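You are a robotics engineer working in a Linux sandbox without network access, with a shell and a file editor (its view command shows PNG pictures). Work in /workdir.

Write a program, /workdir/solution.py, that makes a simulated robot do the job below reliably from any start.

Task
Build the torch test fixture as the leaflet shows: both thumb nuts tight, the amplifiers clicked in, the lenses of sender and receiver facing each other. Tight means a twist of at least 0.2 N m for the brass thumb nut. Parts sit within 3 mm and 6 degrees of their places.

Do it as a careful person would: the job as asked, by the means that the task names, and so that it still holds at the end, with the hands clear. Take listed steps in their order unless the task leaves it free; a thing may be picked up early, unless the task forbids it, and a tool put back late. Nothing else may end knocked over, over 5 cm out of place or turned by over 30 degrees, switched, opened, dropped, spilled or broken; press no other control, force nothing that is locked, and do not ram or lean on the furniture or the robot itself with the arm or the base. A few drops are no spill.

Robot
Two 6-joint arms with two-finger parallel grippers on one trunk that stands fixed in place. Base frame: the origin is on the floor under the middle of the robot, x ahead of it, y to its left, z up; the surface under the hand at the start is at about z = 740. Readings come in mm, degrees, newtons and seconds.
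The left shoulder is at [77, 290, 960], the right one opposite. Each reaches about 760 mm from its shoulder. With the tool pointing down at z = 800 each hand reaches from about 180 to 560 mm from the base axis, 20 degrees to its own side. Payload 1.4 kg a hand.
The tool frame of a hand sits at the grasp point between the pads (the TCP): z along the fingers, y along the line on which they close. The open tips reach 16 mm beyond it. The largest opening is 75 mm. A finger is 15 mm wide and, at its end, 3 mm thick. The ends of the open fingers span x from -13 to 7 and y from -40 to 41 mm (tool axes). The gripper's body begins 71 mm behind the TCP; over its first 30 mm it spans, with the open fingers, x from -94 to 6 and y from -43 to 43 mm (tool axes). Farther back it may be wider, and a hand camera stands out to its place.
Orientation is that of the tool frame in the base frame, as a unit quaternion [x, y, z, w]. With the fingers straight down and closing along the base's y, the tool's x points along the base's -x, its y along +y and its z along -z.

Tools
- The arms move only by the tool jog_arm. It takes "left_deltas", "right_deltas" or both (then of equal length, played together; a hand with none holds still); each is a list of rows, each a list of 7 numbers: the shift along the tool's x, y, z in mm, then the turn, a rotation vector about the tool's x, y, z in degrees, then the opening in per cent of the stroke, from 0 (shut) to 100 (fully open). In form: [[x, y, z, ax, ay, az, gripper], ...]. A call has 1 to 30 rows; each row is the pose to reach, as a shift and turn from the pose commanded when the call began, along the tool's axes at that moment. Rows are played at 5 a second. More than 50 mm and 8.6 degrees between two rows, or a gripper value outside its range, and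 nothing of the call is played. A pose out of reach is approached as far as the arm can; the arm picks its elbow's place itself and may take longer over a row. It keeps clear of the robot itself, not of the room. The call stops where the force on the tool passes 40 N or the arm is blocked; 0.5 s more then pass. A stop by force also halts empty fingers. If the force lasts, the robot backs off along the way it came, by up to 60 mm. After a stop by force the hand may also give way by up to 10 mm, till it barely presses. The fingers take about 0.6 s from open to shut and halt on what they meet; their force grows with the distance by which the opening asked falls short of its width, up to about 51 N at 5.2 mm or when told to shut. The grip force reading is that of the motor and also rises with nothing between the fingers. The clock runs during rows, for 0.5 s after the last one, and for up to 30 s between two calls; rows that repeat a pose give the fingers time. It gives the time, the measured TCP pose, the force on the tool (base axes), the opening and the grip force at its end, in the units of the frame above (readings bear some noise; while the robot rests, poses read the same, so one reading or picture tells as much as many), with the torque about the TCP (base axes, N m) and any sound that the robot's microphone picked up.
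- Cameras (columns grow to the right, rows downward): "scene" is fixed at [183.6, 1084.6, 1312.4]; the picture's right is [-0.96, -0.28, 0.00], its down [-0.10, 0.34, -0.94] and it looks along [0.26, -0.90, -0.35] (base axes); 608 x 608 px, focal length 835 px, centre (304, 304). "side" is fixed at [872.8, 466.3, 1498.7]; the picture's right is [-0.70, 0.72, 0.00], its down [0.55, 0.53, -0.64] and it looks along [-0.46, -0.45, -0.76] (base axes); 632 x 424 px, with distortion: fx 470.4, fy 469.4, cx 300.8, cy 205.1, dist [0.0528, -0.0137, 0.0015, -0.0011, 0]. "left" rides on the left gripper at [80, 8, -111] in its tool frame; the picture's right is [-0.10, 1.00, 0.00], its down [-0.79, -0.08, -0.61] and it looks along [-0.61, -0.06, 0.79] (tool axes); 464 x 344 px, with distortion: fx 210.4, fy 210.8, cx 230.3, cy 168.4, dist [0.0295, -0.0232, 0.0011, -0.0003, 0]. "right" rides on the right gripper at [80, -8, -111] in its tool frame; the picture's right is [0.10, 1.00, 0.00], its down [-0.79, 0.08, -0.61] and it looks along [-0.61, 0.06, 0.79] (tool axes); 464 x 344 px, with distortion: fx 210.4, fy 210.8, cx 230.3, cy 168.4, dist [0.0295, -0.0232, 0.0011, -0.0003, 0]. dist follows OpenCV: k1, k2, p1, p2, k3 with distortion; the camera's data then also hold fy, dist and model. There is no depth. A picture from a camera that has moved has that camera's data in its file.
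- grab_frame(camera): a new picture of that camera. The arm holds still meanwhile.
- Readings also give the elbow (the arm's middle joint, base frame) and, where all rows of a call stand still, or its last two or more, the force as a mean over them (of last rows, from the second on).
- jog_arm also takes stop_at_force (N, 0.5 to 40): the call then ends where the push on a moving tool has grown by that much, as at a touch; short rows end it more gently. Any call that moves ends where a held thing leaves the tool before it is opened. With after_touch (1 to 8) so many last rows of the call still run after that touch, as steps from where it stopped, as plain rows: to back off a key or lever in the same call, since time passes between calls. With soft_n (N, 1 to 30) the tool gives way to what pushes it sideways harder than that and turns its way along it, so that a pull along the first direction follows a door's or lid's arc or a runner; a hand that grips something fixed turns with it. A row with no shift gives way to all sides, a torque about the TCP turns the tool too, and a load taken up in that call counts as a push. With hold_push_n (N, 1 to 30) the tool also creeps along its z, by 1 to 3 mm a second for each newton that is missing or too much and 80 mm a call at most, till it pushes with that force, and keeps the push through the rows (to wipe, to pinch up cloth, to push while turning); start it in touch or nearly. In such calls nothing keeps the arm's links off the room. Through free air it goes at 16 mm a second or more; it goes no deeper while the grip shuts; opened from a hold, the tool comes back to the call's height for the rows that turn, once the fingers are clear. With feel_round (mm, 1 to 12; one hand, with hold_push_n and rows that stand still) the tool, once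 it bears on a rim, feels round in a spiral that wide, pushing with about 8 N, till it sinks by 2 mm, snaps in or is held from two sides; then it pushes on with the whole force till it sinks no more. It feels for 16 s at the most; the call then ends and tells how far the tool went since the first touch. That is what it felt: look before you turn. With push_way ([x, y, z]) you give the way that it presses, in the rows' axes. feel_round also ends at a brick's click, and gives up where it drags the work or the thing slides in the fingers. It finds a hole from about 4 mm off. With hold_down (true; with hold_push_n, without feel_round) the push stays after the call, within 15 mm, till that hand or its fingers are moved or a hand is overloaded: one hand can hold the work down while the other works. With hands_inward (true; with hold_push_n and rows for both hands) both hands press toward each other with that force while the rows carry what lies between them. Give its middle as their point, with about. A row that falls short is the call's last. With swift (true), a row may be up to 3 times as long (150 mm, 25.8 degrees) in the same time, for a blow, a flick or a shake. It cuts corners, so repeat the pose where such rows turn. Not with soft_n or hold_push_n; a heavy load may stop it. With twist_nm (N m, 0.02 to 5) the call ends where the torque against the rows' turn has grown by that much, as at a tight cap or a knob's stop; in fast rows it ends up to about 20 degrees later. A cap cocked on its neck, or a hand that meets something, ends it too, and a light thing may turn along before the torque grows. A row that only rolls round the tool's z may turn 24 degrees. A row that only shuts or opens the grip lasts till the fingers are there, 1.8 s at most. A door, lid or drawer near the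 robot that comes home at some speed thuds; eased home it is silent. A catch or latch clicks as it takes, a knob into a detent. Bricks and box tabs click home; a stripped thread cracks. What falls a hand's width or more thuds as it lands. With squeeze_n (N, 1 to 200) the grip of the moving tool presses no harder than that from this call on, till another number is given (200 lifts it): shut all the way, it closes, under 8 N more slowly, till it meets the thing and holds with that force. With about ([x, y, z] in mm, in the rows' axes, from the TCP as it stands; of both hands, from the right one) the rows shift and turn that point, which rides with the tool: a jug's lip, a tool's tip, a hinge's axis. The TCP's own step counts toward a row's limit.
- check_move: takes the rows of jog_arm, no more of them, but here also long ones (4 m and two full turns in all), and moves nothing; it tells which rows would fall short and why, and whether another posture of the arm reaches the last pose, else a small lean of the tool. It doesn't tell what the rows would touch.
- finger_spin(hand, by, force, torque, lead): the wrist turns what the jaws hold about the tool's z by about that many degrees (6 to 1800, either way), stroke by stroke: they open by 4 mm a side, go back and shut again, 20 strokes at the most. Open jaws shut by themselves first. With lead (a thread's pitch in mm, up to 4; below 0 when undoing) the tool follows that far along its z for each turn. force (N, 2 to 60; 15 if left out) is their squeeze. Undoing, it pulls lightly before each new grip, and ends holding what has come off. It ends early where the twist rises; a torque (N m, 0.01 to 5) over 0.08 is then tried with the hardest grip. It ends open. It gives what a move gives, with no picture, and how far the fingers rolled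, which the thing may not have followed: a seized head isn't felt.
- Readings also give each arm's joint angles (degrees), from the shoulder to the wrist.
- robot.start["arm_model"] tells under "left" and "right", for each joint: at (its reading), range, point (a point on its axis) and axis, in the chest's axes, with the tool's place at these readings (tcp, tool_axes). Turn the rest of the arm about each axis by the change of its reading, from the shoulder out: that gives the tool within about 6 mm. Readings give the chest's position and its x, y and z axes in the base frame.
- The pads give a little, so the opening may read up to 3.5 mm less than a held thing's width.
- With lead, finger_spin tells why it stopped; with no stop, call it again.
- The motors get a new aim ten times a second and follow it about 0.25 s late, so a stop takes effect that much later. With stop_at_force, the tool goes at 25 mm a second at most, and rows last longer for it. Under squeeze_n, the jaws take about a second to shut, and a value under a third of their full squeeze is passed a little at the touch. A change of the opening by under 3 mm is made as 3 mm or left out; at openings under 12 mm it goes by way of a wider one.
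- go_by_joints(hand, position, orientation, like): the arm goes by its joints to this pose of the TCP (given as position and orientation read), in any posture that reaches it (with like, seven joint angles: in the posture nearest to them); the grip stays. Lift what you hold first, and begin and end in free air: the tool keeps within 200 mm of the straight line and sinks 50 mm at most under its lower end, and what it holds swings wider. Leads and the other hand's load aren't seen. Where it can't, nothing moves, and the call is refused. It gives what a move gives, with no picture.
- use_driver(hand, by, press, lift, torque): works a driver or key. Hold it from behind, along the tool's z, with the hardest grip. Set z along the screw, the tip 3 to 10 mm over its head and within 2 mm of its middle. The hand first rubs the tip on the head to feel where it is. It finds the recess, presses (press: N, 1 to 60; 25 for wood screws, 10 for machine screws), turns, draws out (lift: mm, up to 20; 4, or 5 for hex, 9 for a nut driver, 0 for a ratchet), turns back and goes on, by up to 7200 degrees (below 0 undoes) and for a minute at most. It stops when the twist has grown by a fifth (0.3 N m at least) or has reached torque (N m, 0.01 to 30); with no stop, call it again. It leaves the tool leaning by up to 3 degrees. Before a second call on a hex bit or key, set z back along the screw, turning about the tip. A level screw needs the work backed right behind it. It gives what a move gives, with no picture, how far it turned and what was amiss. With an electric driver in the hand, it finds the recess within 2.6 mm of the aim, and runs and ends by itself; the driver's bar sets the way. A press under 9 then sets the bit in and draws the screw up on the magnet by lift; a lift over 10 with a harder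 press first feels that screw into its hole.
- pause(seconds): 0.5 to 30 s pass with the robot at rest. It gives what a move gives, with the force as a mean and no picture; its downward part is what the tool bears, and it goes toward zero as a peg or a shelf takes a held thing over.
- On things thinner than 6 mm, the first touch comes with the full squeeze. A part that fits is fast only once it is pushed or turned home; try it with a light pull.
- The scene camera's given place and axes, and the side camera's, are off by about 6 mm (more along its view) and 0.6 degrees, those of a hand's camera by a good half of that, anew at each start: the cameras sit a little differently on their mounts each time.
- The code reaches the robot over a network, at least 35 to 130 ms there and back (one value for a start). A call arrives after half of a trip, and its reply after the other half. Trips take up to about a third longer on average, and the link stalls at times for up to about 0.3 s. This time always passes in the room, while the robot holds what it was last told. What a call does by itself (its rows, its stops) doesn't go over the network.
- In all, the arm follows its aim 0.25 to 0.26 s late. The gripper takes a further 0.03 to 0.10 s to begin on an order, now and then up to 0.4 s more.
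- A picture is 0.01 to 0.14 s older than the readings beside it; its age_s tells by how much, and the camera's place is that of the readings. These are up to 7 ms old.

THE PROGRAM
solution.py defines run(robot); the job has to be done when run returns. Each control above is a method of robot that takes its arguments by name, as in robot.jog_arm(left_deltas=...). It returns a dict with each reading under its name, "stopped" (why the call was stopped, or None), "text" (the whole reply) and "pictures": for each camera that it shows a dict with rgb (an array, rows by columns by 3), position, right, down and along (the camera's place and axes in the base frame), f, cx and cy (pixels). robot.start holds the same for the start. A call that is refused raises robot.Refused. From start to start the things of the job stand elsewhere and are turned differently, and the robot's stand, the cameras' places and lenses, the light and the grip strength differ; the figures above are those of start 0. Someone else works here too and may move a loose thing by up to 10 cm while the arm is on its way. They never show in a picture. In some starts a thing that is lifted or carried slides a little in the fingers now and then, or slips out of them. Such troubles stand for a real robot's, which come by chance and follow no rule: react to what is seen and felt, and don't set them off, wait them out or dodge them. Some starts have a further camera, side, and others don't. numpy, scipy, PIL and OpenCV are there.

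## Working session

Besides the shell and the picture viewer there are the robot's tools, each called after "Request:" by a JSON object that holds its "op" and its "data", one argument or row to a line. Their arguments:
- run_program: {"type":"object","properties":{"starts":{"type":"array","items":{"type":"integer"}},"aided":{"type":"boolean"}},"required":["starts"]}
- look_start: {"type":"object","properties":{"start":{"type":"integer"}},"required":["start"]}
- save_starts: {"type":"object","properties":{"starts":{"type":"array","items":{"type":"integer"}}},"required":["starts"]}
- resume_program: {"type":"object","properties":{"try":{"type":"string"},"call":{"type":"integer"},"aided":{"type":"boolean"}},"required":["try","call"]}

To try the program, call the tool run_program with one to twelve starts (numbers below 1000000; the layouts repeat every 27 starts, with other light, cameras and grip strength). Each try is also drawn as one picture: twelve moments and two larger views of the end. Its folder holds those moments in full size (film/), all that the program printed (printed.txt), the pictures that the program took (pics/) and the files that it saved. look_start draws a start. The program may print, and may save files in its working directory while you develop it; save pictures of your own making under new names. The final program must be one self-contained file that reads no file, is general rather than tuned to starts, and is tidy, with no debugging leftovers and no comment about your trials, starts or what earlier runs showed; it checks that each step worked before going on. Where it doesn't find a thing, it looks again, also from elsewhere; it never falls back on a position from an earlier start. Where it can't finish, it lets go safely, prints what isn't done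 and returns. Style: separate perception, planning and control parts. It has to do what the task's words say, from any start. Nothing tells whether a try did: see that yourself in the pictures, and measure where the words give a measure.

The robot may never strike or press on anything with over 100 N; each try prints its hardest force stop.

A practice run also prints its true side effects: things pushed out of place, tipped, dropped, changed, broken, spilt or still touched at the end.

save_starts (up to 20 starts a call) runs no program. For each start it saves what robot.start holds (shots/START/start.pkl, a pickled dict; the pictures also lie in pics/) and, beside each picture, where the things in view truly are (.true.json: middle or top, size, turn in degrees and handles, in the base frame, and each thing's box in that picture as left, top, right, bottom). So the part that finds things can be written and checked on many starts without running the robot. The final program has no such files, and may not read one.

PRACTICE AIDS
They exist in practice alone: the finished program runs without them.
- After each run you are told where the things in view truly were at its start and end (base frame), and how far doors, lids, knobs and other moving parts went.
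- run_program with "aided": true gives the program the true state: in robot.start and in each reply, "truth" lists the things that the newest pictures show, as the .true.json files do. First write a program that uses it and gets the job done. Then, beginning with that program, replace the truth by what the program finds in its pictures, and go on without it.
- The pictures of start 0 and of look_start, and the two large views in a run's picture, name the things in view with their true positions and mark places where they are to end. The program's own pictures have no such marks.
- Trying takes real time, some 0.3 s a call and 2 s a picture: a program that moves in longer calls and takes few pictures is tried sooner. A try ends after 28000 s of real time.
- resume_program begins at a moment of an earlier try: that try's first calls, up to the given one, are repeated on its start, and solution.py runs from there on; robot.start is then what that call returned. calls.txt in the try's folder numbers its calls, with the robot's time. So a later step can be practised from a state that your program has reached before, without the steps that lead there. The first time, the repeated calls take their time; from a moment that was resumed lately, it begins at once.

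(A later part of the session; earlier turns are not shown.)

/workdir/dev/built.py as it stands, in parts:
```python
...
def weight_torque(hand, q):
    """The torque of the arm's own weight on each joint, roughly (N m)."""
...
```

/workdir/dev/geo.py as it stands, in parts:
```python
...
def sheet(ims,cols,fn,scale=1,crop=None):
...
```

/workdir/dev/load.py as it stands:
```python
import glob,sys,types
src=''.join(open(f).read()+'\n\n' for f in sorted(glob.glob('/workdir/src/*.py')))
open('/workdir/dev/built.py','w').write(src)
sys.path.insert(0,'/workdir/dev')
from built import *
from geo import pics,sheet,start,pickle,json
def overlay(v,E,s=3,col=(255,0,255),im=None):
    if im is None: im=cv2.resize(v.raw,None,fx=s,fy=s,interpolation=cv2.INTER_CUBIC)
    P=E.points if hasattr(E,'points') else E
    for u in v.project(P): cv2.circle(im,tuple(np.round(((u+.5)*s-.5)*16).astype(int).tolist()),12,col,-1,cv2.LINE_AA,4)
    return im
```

Request:
{"op": "run_program", "data": {
  "starts": [5,3]
}}

```text
start 5: the program crashed; ended at 17 s after 11 calls; force stops 0; side effects: none; picture: runs/009_start5/film.png
truly, at the start (base frame, mm): buffer middle [313.0, 143.0, 758.0], turned -109.0 degrees; buffer middle [214.0, 239.0, 758.0], turned -99.0 degrees; buffer middle [348.0, 222.0, 758.0], turned -124.0 degrees; buffer middle [310.0, 183.0, 758.0], turned -102.0 degrees; nest plate middle [260.0, 10.0, 764.0], turned -90.0 degrees; barrel holder middle [412.0, 246.0, 784.0], turned -69.0 degrees; head nest middle [224.0, 155.0, 762.0], turned 146.0 degrees; setting gauge middle [227.0, -240.0, 794.0], turned -35.0 degrees; acrylic post middle [485.0, -185.0, 781.0], turned 57.0 degrees; beam sender middle [219.0, -119.0, 761.0], turned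 110.0 degrees; acrylic post middle [374.0, -189.0, 781.0], turned 66.0 degrees; beam receiver middle [395.0, -274.0, 761.0], turned -10.0 degrees; brass thumb nut middle [499.0, -18.0, 750.0], turned -7.0 degrees; brass thumb nut middle [532.0, 288.0, 749.0], turned -134.0 degrees; fibre amplifier middle [319.0, -115.0, 755.0], turned 124.0 degrees; fibre amplifier middle [322.0, 41.0, 755.0], turned -88.0 degrees
truly, at the end (base frame, mm): buffer middle [313.0, 143.0, 758.0], turned -109.0 degrees; buffer middle [214.0, 239.0, 758.0], turned -99.0 degrees; buffer middle [348.0, 222.0, 758.0], turned -124.0 degrees; buffer middle [310.0, 183.0, 758.0], turned -102.0 degrees; nest plate middle [260.0, 10.0, 764.0], turned -90.0 degrees; barrel holder middle [412.0, 246.0, 784.0], turned -69.0 degrees; head nest middle [224.0, 155.0, 762.0], turned 146.0 degrees; setting gauge middle [227.0, -240.0, 794.0], turned -35.0 degrees; acrylic post middle [485.0, -185.0, 781.0], turned 57.0 degrees; beam sender middle [219.0, -119.0, 761.0], turned 110.0 degrees; acrylic post middle [374.0, -189.0, 781.0], turned 66.0 degrees; beam receiver middle [395.0, -274.0, 761.0], turned -10.0 degrees; brass thumb nut middle [499.0, -18.0, 750.0], turned -7.0 degrees; brass thumb nut middle [532.0, 288.0, 749.0], turned -134.0 degrees; fibre amplifier middle [319.0, -115.0, 755.0], turned 124.0 degrees; fibre amplifier middle [322.0, 41.0, 755.0], turned -88.0 degrees
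Traceback (most recent call last):
  File "solution.py", line 487, in run
    q1,r=play({h:[q[h]+A[h]]*n+[q[h]] for h in HANDS})
         ~~~~^^^^^^^^^^^^^^^^^^^^^^^^^^^^^^^^^^^^^^^^^
  File "solution.py", line 477, in play
    r=robot.jog_arm(**k); return {h:read_joints(h,r) for h in HANDS},r
Refused: row 1 steps farther than a row can; nothing moved

start 3: the program crashed; ended at 7 s after 3 calls; force stops 0; side effects: none; picture: runs/009_start3/film.png
truly, at the start (base frame, mm): buffer middle [603.0, -27.0, 750.0], turned 107.0 degrees; buffer middle [394.0, 215.0, 758.0], turned 89.0 degrees; buffer middle [433.0, 143.0, 758.0], turned -59.0 degrees; buffer middle [298.0, 167.0, 750.0], turned -47.0 degrees; nest plate middle [360.0, -40.0, 764.0], turned -90.0 degrees; barrel holder middle [575.0, 224.0, 784.0], turned 92.0 degrees; head nest middle [312.0, 102.0, 762.0], turned 28.0 degrees; setting gauge middle [325.0, -179.0, 794.0], turned -21.0 degrees; acrylic post middle [576.0, -328.0, 781.0], turned 140.0 degrees; beam sender middle [387.0, -326.0, 761.0], turned -3.0 degrees; acrylic post middle [427.0, -282.0, 781.0], turned 28.0 degrees; beam receiver middle [533.0, -262.0, 761.0], turned 0.0 degrees; brass thumb nut middle [404.0, 98.0, 757.0], turned -169.0 degrees; brass thumb nut middle [502.0, 242.0, 757.0], turned -121.0 degrees; fibre amplifier middle [304.0, -272.0, 754.0], turned -163.0 degrees; fibre amplifier middle [487.0, -306.0, 755.0], turned 156.0 degrees
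truly, at the end (base frame, mm): buffer middle [603.0, -27.0, 750.0], turned 107.0 degrees; buffer middle [394.0, 215.0, 758.0], turned 89.0 degrees; buffer middle [433.0, 143.0, 758.0], turned -59.0 degrees; buffer middle [298.0, 167.0, 750.0], turned -47.0 degrees; nest plate middle [360.0, -40.0, 764.0], turned -90.0 degrees; barrel holder middle [575.0, 224.0, 784.0], turned 92.0 degrees; head nest middle [312.0, 102.0, 762.0], turned 28.0 degrees; setting gauge middle [325.0, -179.0, 794.0], turned -21.0 degrees; acrylic post middle [576.0, -328.0, 781.0], turned 140.0 degrees; beam sender middle [387.0, -326.0, 761.0], turned -3.0 degrees; acrylic post middle [427.0, -282.0, 781.0], turned 28.0 degrees; beam receiver middle [533.0, -262.0, 761.0], turned 0.0 degrees; brass thumb nut middle [404.0, 98.0, 757.0], turned -169.0 degrees; brass thumb nut middle [502.0, 242.0, 757.0], turned -121.0 degrees; fibre amplifier middle [304.0, -272.0, 754.0], turned -163.0 degrees; fibre amplifier middle [487.0, -306.0, 755.0], turned 156.0 degrees
Traceback (most recent call last):
  File "solution.py", line 487, in run
    q1,r=play({h:[q[h]+A[h]]*n+[q[h]] for h in HANDS})
         ~~~~^^^^^^^^^^^^^^^^^^^^^^^^^^^^^^^^^^^^^^^^^
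  File "solution.py", line 477, in play
    r=robot.jog_arm(**k); return {h:read_joints(h,r) for h in HANDS},r
Refused: row 1 steps farther than a row can; nothing moved
```

```bash
cd /workdir/dev; cat > plot.py <<'E'
import numpy as np,cv2
def scat(series,xr,yr,w=300,h=260,title='',gx=1,gy=.5):
    im=np.full((h,w,3),255,np.uint8); X=lambda x:int((x-xr[0])/(xr[1]-xr[0])*w); Y=lambda y:int(h-(y-yr[0])/(yr[1]-yr[0])*h)
    for x in np.arange(np.ceil(xr[0]/gx)*gx,xr[1],gx): cv2.line(im,(X(x),0),(X(x),h),(0,0,0) if abs(x)<1e-6 else (220,220,220))
    for y in np.arange(np.ceil(yr[0]/gy)*gy,yr[1],gy): cv2.line(im,(0,Y(y)),(w,Y(y)),(0,0,0) if abs(y)<1e-6 else (220,220,220))
    for (xs,ys),c in zip(series,[(255,0,0),(0,160,0),(0,0,255),(200,0,200),(0,170,200),(200,150,0)]*3):
        for x,y in zip(xs,ys): cv2.circle(im,(X(x),Y(y)),2,c,-1)
    cv2.putText(im,title,(30,14),0,.45,(0,0,0)); cv2.rectangle(im,(0,0),(w-1,h-1),(0,0,0)); return im
E
python3 - <<'E'
from load import *
from plot import scat
np.set_printoptions(precision=2)
ims=[]
for run,seg,h in (('009_start5',0,'left'),('009_start5',0,'right'),('009_start5',1,'right'),('009_start3',0,'left'),('009_start3',0,'right')):
    L=pickle.load(open(f'../runs/{run}/log.pkl','rb'))[seg*90:seg*90+90]
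    print(run,h,weight_torque(h,L[0][1][h]),'drift',np.std([l[4][h]-l[3][h] for l in L[::10]],0))
    for j in range(6):
        ims.append(scat([([l[2][h][j] for l in L if l[0]==n],[l[3][h][j]-l[1][h][j] for l in L if l[0]==n]) for n in (1,2,3)],(-4,4) if j in(1,2) else (-2.5,2.5),(-2,2) if j in(1,2) else (-1.2,1.2),title=f'{h} J{j+1}'))
sheet(ims,6,'a')
E
```

```text
Traceback (most recent call last):
  File "<stdin>", line 6, in <module>
FileNotFoundError: [Errno 2] No such file or directory: '../runs/009_start5/log.pkl'
```

View /workdir/v/a.png

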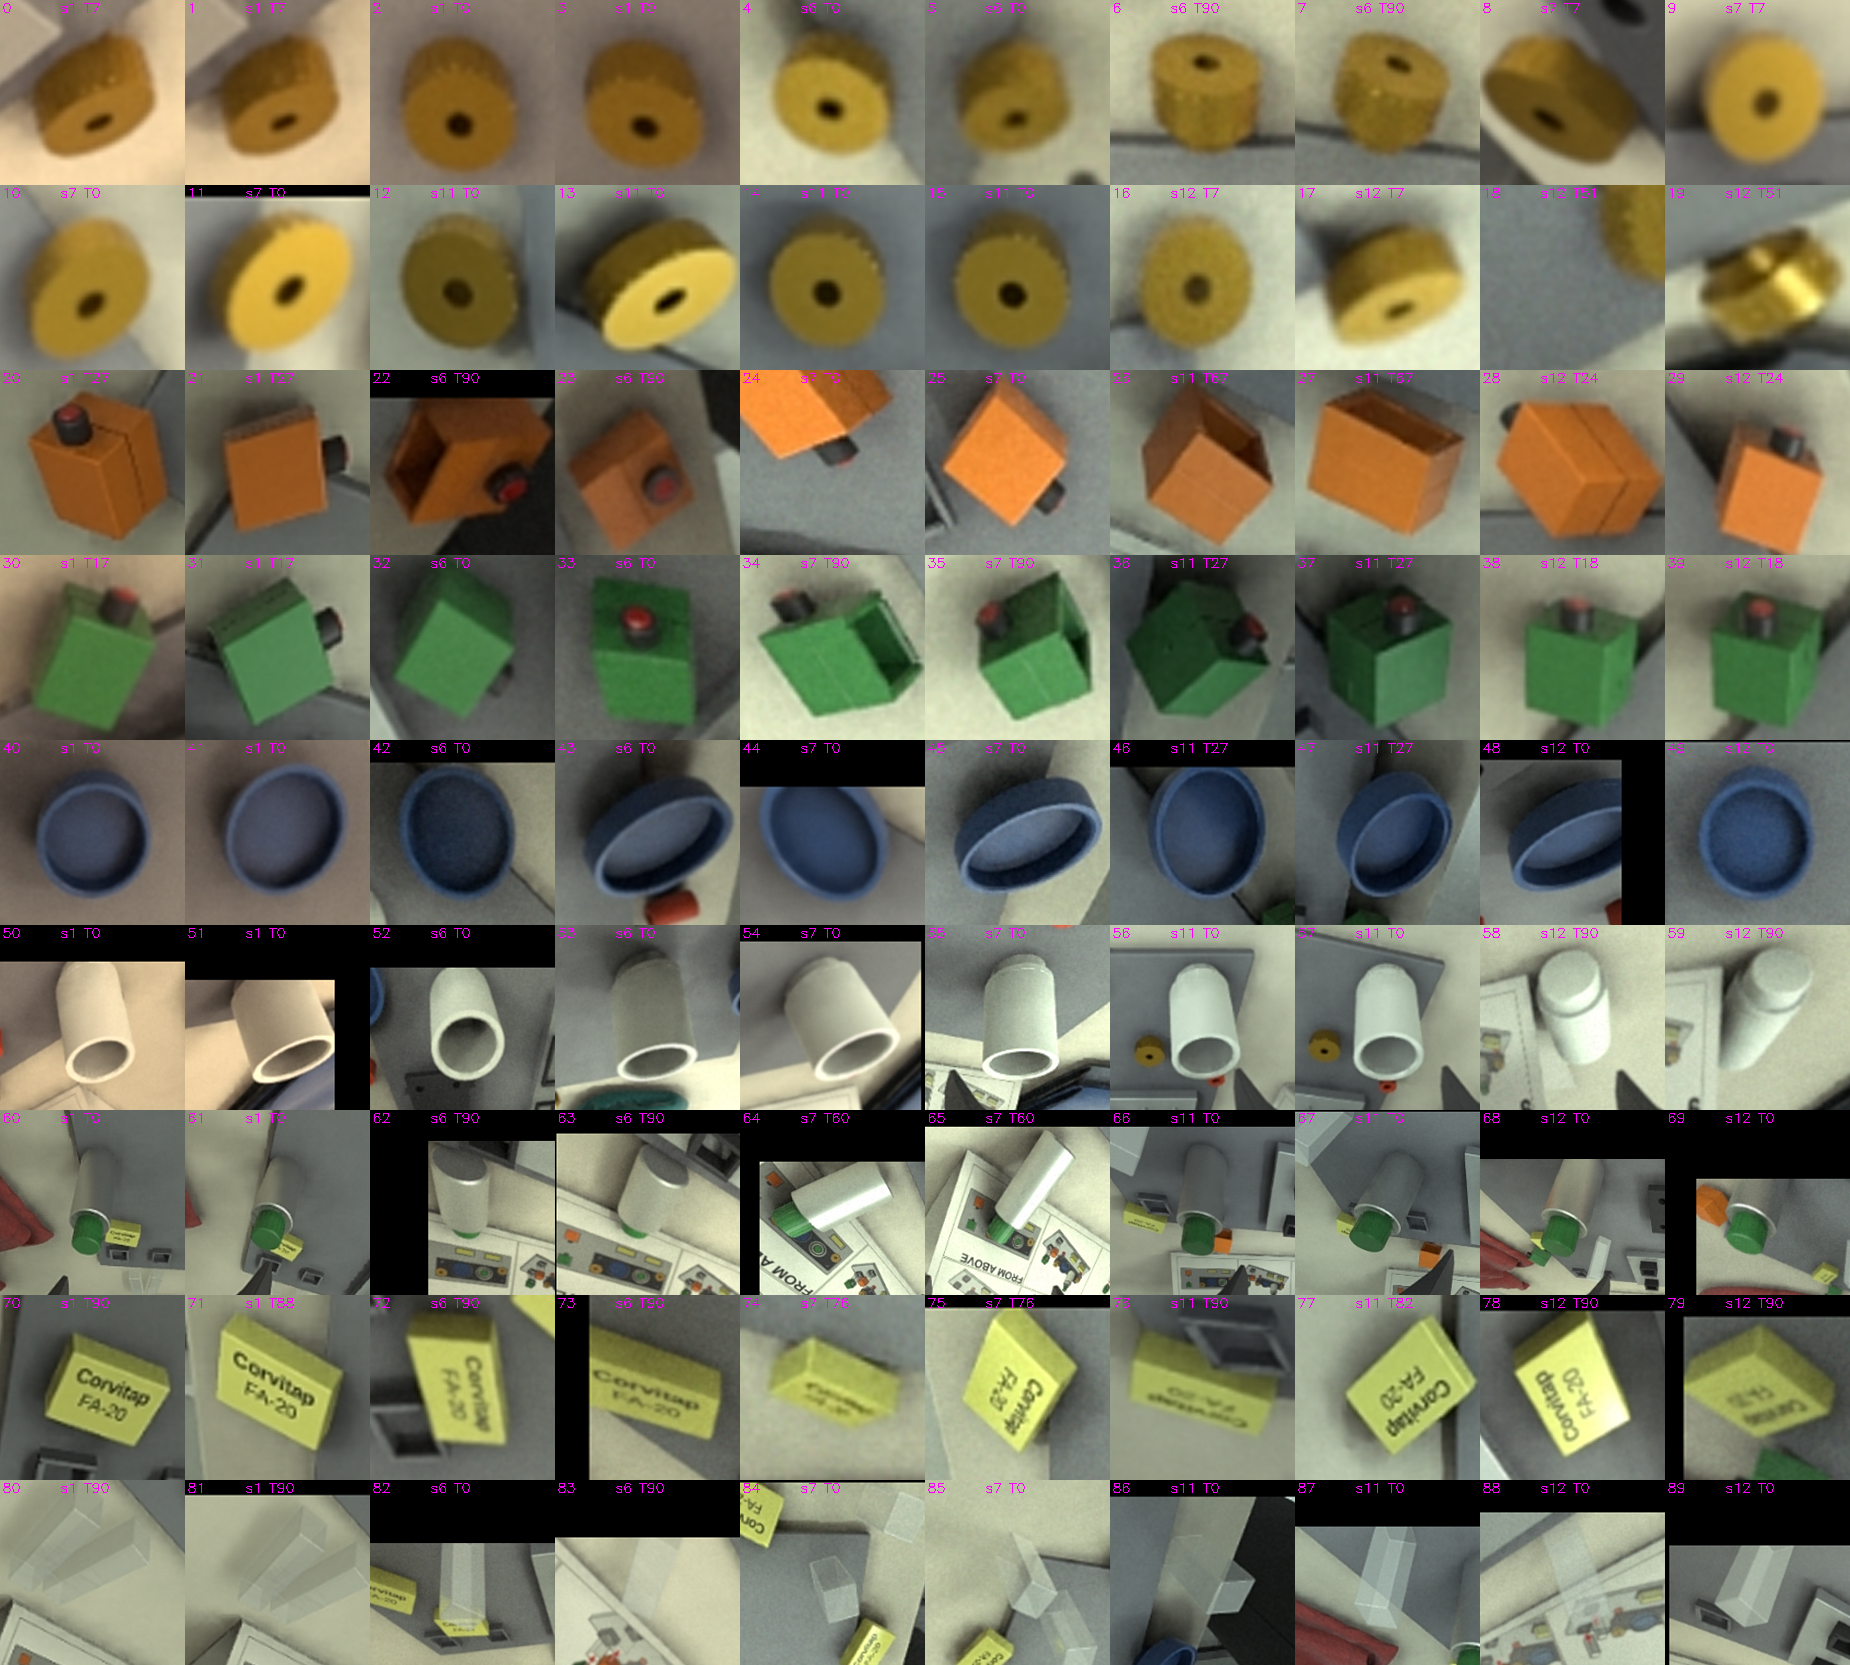

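```bash
cd /workdir; ls; ls src dev runs; wc -l src/* dev/*.py
```

```text
__pycache__
dev
pics
runs
shots
solution.py
src
start0
tab.py
v
dev:
V.pkl
V1.pkl
V11.pkl
V12.pkl
V19.pkl
V2.pkl
V6.pkl
V7.pkl
a1.py
a2.py
a3.py
a4.py
a5.py
a6.py
ba.py
built.py
dv.py
e1.py
e2.py
geo.py
load.py
mk.sh
plot.py
xlib.py

runs:
003_start12
004_start6
005_start6
006_start3
006_start4
006_start5
007_start5
008_start1
008_start11
008_start12
008_start19
008_start6
008_start7
009_start3
009_start5

src:
0_head.py
a_geometry.py
b_things.py
c_vision.py
d_arm.py
    9 src/0_head.py
  209 src/a_geometry.py
   10 src/b_things.py
  146 src/c_vision.py
   84 src/d_arm.py
   26 dev/a1.py
   35 dev/a2.py
   36 dev/a3.py
    6 dev/a4.py
   20 dev/a5.py
   38 dev/a6.py
   20 dev/ba.py
  468 dev/built.py
   10 dev/dv.py
   44 dev/e1.py
   23 dev/e2.py
   30 dev/geo.py
   11 dev/load.py
    8 dev/plot.py
   68 dev/xlib.py
 1301 total
```

```bash
cd /workdir; cat src/0_head.py src/a_geometry.py src/b_things.py
```

```text
"""Builds the torch test fixture with two arms."""
import functools
import itertools
from dataclasses import dataclass, field

import cv2
import numpy as np
from scipy.spatial.transform import Rotation

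# ----------------------------------------------------------------------------
# Geometry: poses, solids and rays (mm and degrees)
# ----------------------------------------------------------------------------
EX, EY, EZ = np.eye(3)


def unit(v):
    v = np.asarray(v, float)
    return v / np.maximum(np.linalg.norm(v, axis=-1, keepdims=True), 1e-12)


def turn(vector):
    """Rotation matrices of rotation vectors."""
    return Rotation.from_rotvec(np.array(vector, float), degrees=True).as_matrix()


def turn_vector(rotation):
    return Rotation.from_matrix(rotation).as_rotvec(degrees=True)


def about(axis, angle):
    """Rotation matrices about a coordinate axis (0, 1 or 2)."""
    angle = np.radians(angle)
    i, j = (axis + 1) % 3, (axis + 2) % 3
    r = np.zeros(np.shape(angle) + (3, 3))
    r[..., axis, axis] = 1
    r[..., i, i] = r[..., j, j] = np.cos(angle)
    r[..., j, i] = np.sin(angle)
    r[..., i, j] = -np.sin(angle)
    return r


def pose(position=(0, 0, 0), rotation=np.eye(3)):
    position, rotation = np.asarray(position, float), np.asarray(rotation, float)
    t = np.zeros(np.broadcast_shapes(position.shape[:-1], rotation.shape[:-2]) + (4, 4))
    t[..., :3, :3], t[..., :3, 3], t[..., 3, 3] = rotation, position, 1
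    return t


def inverse(t):
    back = np.swapaxes(t[..., :3, :3], -1, -2)
    return pose(-(back @ t[..., :3, 3:])[..., 0], back)


def apply(t, points):
    return np.asarray(points, float) @ np.swapaxes(t[..., :3, :3], -1, -2) + (
        t[:3, 3] if t.ndim == 2 else t[..., None, :3, 3])


def shifted(t, shift):
    out = np.array(t)
    out[..., :3, 3] += shift
    return out


def nudged(t, twist):
    """A pose shifted by twist[:3] and turned about its own origin by twist[3:], in outer axes."""
    return pose(t[:3, 3] + twist[:3], turn(twist[3:]) @ t[:3, :3])


def twist_between(a, b):
    return np.r_[b[:3, 3] - a[:3, 3], turn_vector(b[:3, :3] @ a[:3, :3].T)]


def angle_between(a, b):
    return np.degrees(np.arccos(np.clip(np.sum(unit(a) * unit(b), -1), -1, 1)))


def swing(a, b):
    """The smallest rotation that takes direction a to direction b."""
    axis = np.cross(a, b)
    if np.linalg.norm(axis) < 1e-9:
        axis = np.cross(a, EX if abs(a[0]) < 0.9 else EY)
    return turn(unit(axis) * angle_between(a, b))


class Shape:
    """A union of boxes and cylinders, each of one material."""

    FIELDS = ("round", "axes", "centre", "half", "material")

    def __init__(self, *arrays):
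        self.round, self.axes, self.centre, self.half, self.material = arrays

    def __len__(self):
        return len(self.round)

    def __add__(self, other):
        return Shape(*(np.concatenate([getattr(self, f), getattr(other, f)]) for f in self.FIELDS))

    def __getitem__(self, which):
        return Shape(*(getattr(self, f)[which] for f in self.FIELDS))

    def at(self, t):
        return Shape(self.round, t[:3, :3] @ self.axes, apply(t, self.centre), self.half, self.material)

    def cast(self, origin, rays):
        """Distance to, and index of, the first solid on each unit ray (inf and -1 for none)."""
        offset = self.centre - origin
        miss = np.sum(offset ** 2, 1) - (rays @ offset.T) ** 2
        ray, solid = np.nonzero(miss < np.sum(self.half ** 2, 1))
        o = -np.einsum("mi,mij->mj", offset, self.axes)[solid]
        d = np.einsum("ni,nij->nj", rays[ray], self.axes[solid])
        d[np.abs(d) < 1e-9] = 1e-9
        half = self.half[solid]
        near, far = (-np.sign(d) * half - o) / d, (np.sign(d) * half - o) / d
        a = d[:, 0] ** 2 + d[:, 1] ** 2
        b = (o[:, 0] * d[:, 0] + o[:, 1] * d[:, 1]) / a
        square = b ** 2 - (o[:, 0] ** 2 + o[:, 1] ** 2 - half[:, 0] ** 2) / a
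        root, curved = np.sqrt(np.abs(square)), self.round[solid]
        enter = np.where(curved, np.maximum(-b - root, near[:, 2]), near.max(1))
        leave = np.where(curved, np.minimum(-b + root, far[:, 2]), far.min(1))
        hits = np.flatnonzero((enter < leave) & (enter > 0) & (~curved | (square > 0)))
        hits = hits[np.argsort(-enter[hits])]
        depth, index = np.full(len(rays), np.inf), np.full(len(rays), -1)
        depth[ray[hits]], index[ray[hits]] = enter[hits], solid[hits]
        return depth, index

    def distance(self, points, limit=60.0):
        """Signed distance from each point to the shape, up to a limit."""
        flat = points.reshape(-1, 3)
        best = np.full(len(flat), limit)
        for curved, axes, centre, half in zip(self.round, self.axes, self.centre, self.half):
            reach = np.abs(axes) @ half + limit
            near = np.flatnonzero(np.abs(flat[:, 2] - centre[2]) < reach[2])
            offset = flat[near] - centre
            close = (np.abs(offset[:, 0]) < reach[0]) & (np.abs(offset[:, 1]) < reach[1])
            near, local = near[close], np.abs(offset[close] @ axes)
            if curved:
                local[:, 0], local[:, 1] = np.hypot(local[:, 0], local[:, 1]), -1e3
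            out = local - half
            gap = np.sqrt(np.sum(np.maximum(out, 0) ** 2, 1)) + np.minimum(out.max(1, initial=-1e3), 0)
            best[near] = np.minimum(best[near], gap)
        return best.reshape(points.shape[:-1])

    def outline(self, eye, spacing):
        """Points, tangents and solid indices along all that could be an edge when seen from eye.

        The spacing is an angle in radians."""
        points, tangents, owners = [], [], []
        for i, (curved, axes, centre, half) in enumerate(zip(self.round, self.axes, self.centre, self.half)):
            local_eye = (eye - centre) @ axes
            step = spacing * max(np.linalg.norm(local_eye), 100.0)
            p, t = (rim_lines if curved else box_lines)(half, local_eye, step)
            points.append(p @ axes.T + centre)
            tangents.append(t @ axes.T)
            owners.append(np.full(len(p), i))
        return np.concatenate(points), np.concatenate(tangents), np.concatenate(owners)


def spread(half_length, step):
    count = int(2 * half_length / step + 0.4)
    return (np.arange(count) - (count - 1) / 2) * (2 * half_length / (count + 0.6))


def box_lines(half, eye, step):
    points, tangents = [np.zeros((0, 3))], [np.zeros((0, 3))]
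    for axis in range(3):
        i, j = (axis + 1) % 3, (axis + 2) % 3
        along = spread(half[axis], step)
        for a, b in ((1, 1), (1, -1), (-1, 1), (-1, -1)):
            if (a * eye[i] > half[i]) != (b * eye[j] > half[j]):
                p = np.empty((len(along), 3))
                p[:, axis], p[:, i], p[:, j] = along, a * half[i], b * half[j]
                points.append(p)
                tangents.append(np.tile(np.eye(3)[axis], (len(p), 1)))
    return np.concatenate(points), np.concatenate(tangents)


def rim_lines(half, eye, step):
    radius, height = half[0], half[2]
    angle = np.linspace(0, 2 * np.pi, max(int(2 * np.pi * radius / step), 6), endpoint=False)
    out = np.c_[np.cos(angle), np.sin(angle), 0 * angle]
    facing = out @ eye > radius
    points, tangents = [], []
    for end in (1, -1):
        rim = out[facing != (end * eye[2] > height)]
        points.append(rim * radius + EZ * end * height)
        tangents.append(np.c_[-rim[:, 1], rim[:, 0], rim[:, 2]])
    away = np.hypot(eye[0], eye[1])
    for side in (1, -1) if away > radius * 1.05 else ():
        a = np.arctan2(eye[1], eye[0]) + side * np.arccos(radius / away)
        along = spread(height, step)
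        points.append(np.outer(along, EZ) + [radius * np.cos(a), radius * np.sin(a), 0])
        tangents.append(np.tile(EZ, (len(along), 1)))
    return np.concatenate(points), np.concatenate(tangents)


def solid(curved, centre, half, material, axes=np.eye(3)):
    return Shape(np.array([curved]), np.array([axes], float), np.array([centre], float),
                 np.array([half], float), np.array([MATERIAL[material]]))


def box(x, y, length, width, low, high, material):
    return solid(False, (x, y, (low + high) / 2), (length / 2, width / 2, (high - low) / 2), material)


def cylinder(x, y, diameter, low, high, material):
    return solid(True, (x, y, (low + high) / 2), (diameter / 2, diameter / 2, (high - low) / 2), material)


def frame(x, y, length, width, wall, low, high, material):
    """Four walls round an opening of the given length and width."""
    return union([box(x + s * (length + wall) / 2, y, wall, width + 2 * wall, low, high, material) for s in (1, -1)]
                 + [box(x, y + s * (width + wall) / 2, length + 2 * wall, wall, low, high, material) for s in (1, -1)])


def union(shapes):
    return functools.reduce(Shape.__add__, shapes)
COLOURS = dict(table=(190, 190, 165), mat=(105, 105, 110), base=(155, 160, 160), black=(45, 45, 45),
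               steel=(190, 190, 190), room=(0, 0, 0), plate=(60, 60, 60), hole=(20, 20, 20), cradle=(105, 105, 110))
MATERIAL = {name: i for i, name in enumerate(COLOURS)}
def contrast_table():
    rgb = np.array(list(COLOURS.values()), float)
    step = rgb[:, None] - rgb[None]
    table = unit(step) * (np.linalg.norm(step, axis=2, keepdims=True) > 20) / np.sqrt(3)
    table[:, MATERIAL["room"]] = 0
    return table
CONTRAST = contrast_table()
```

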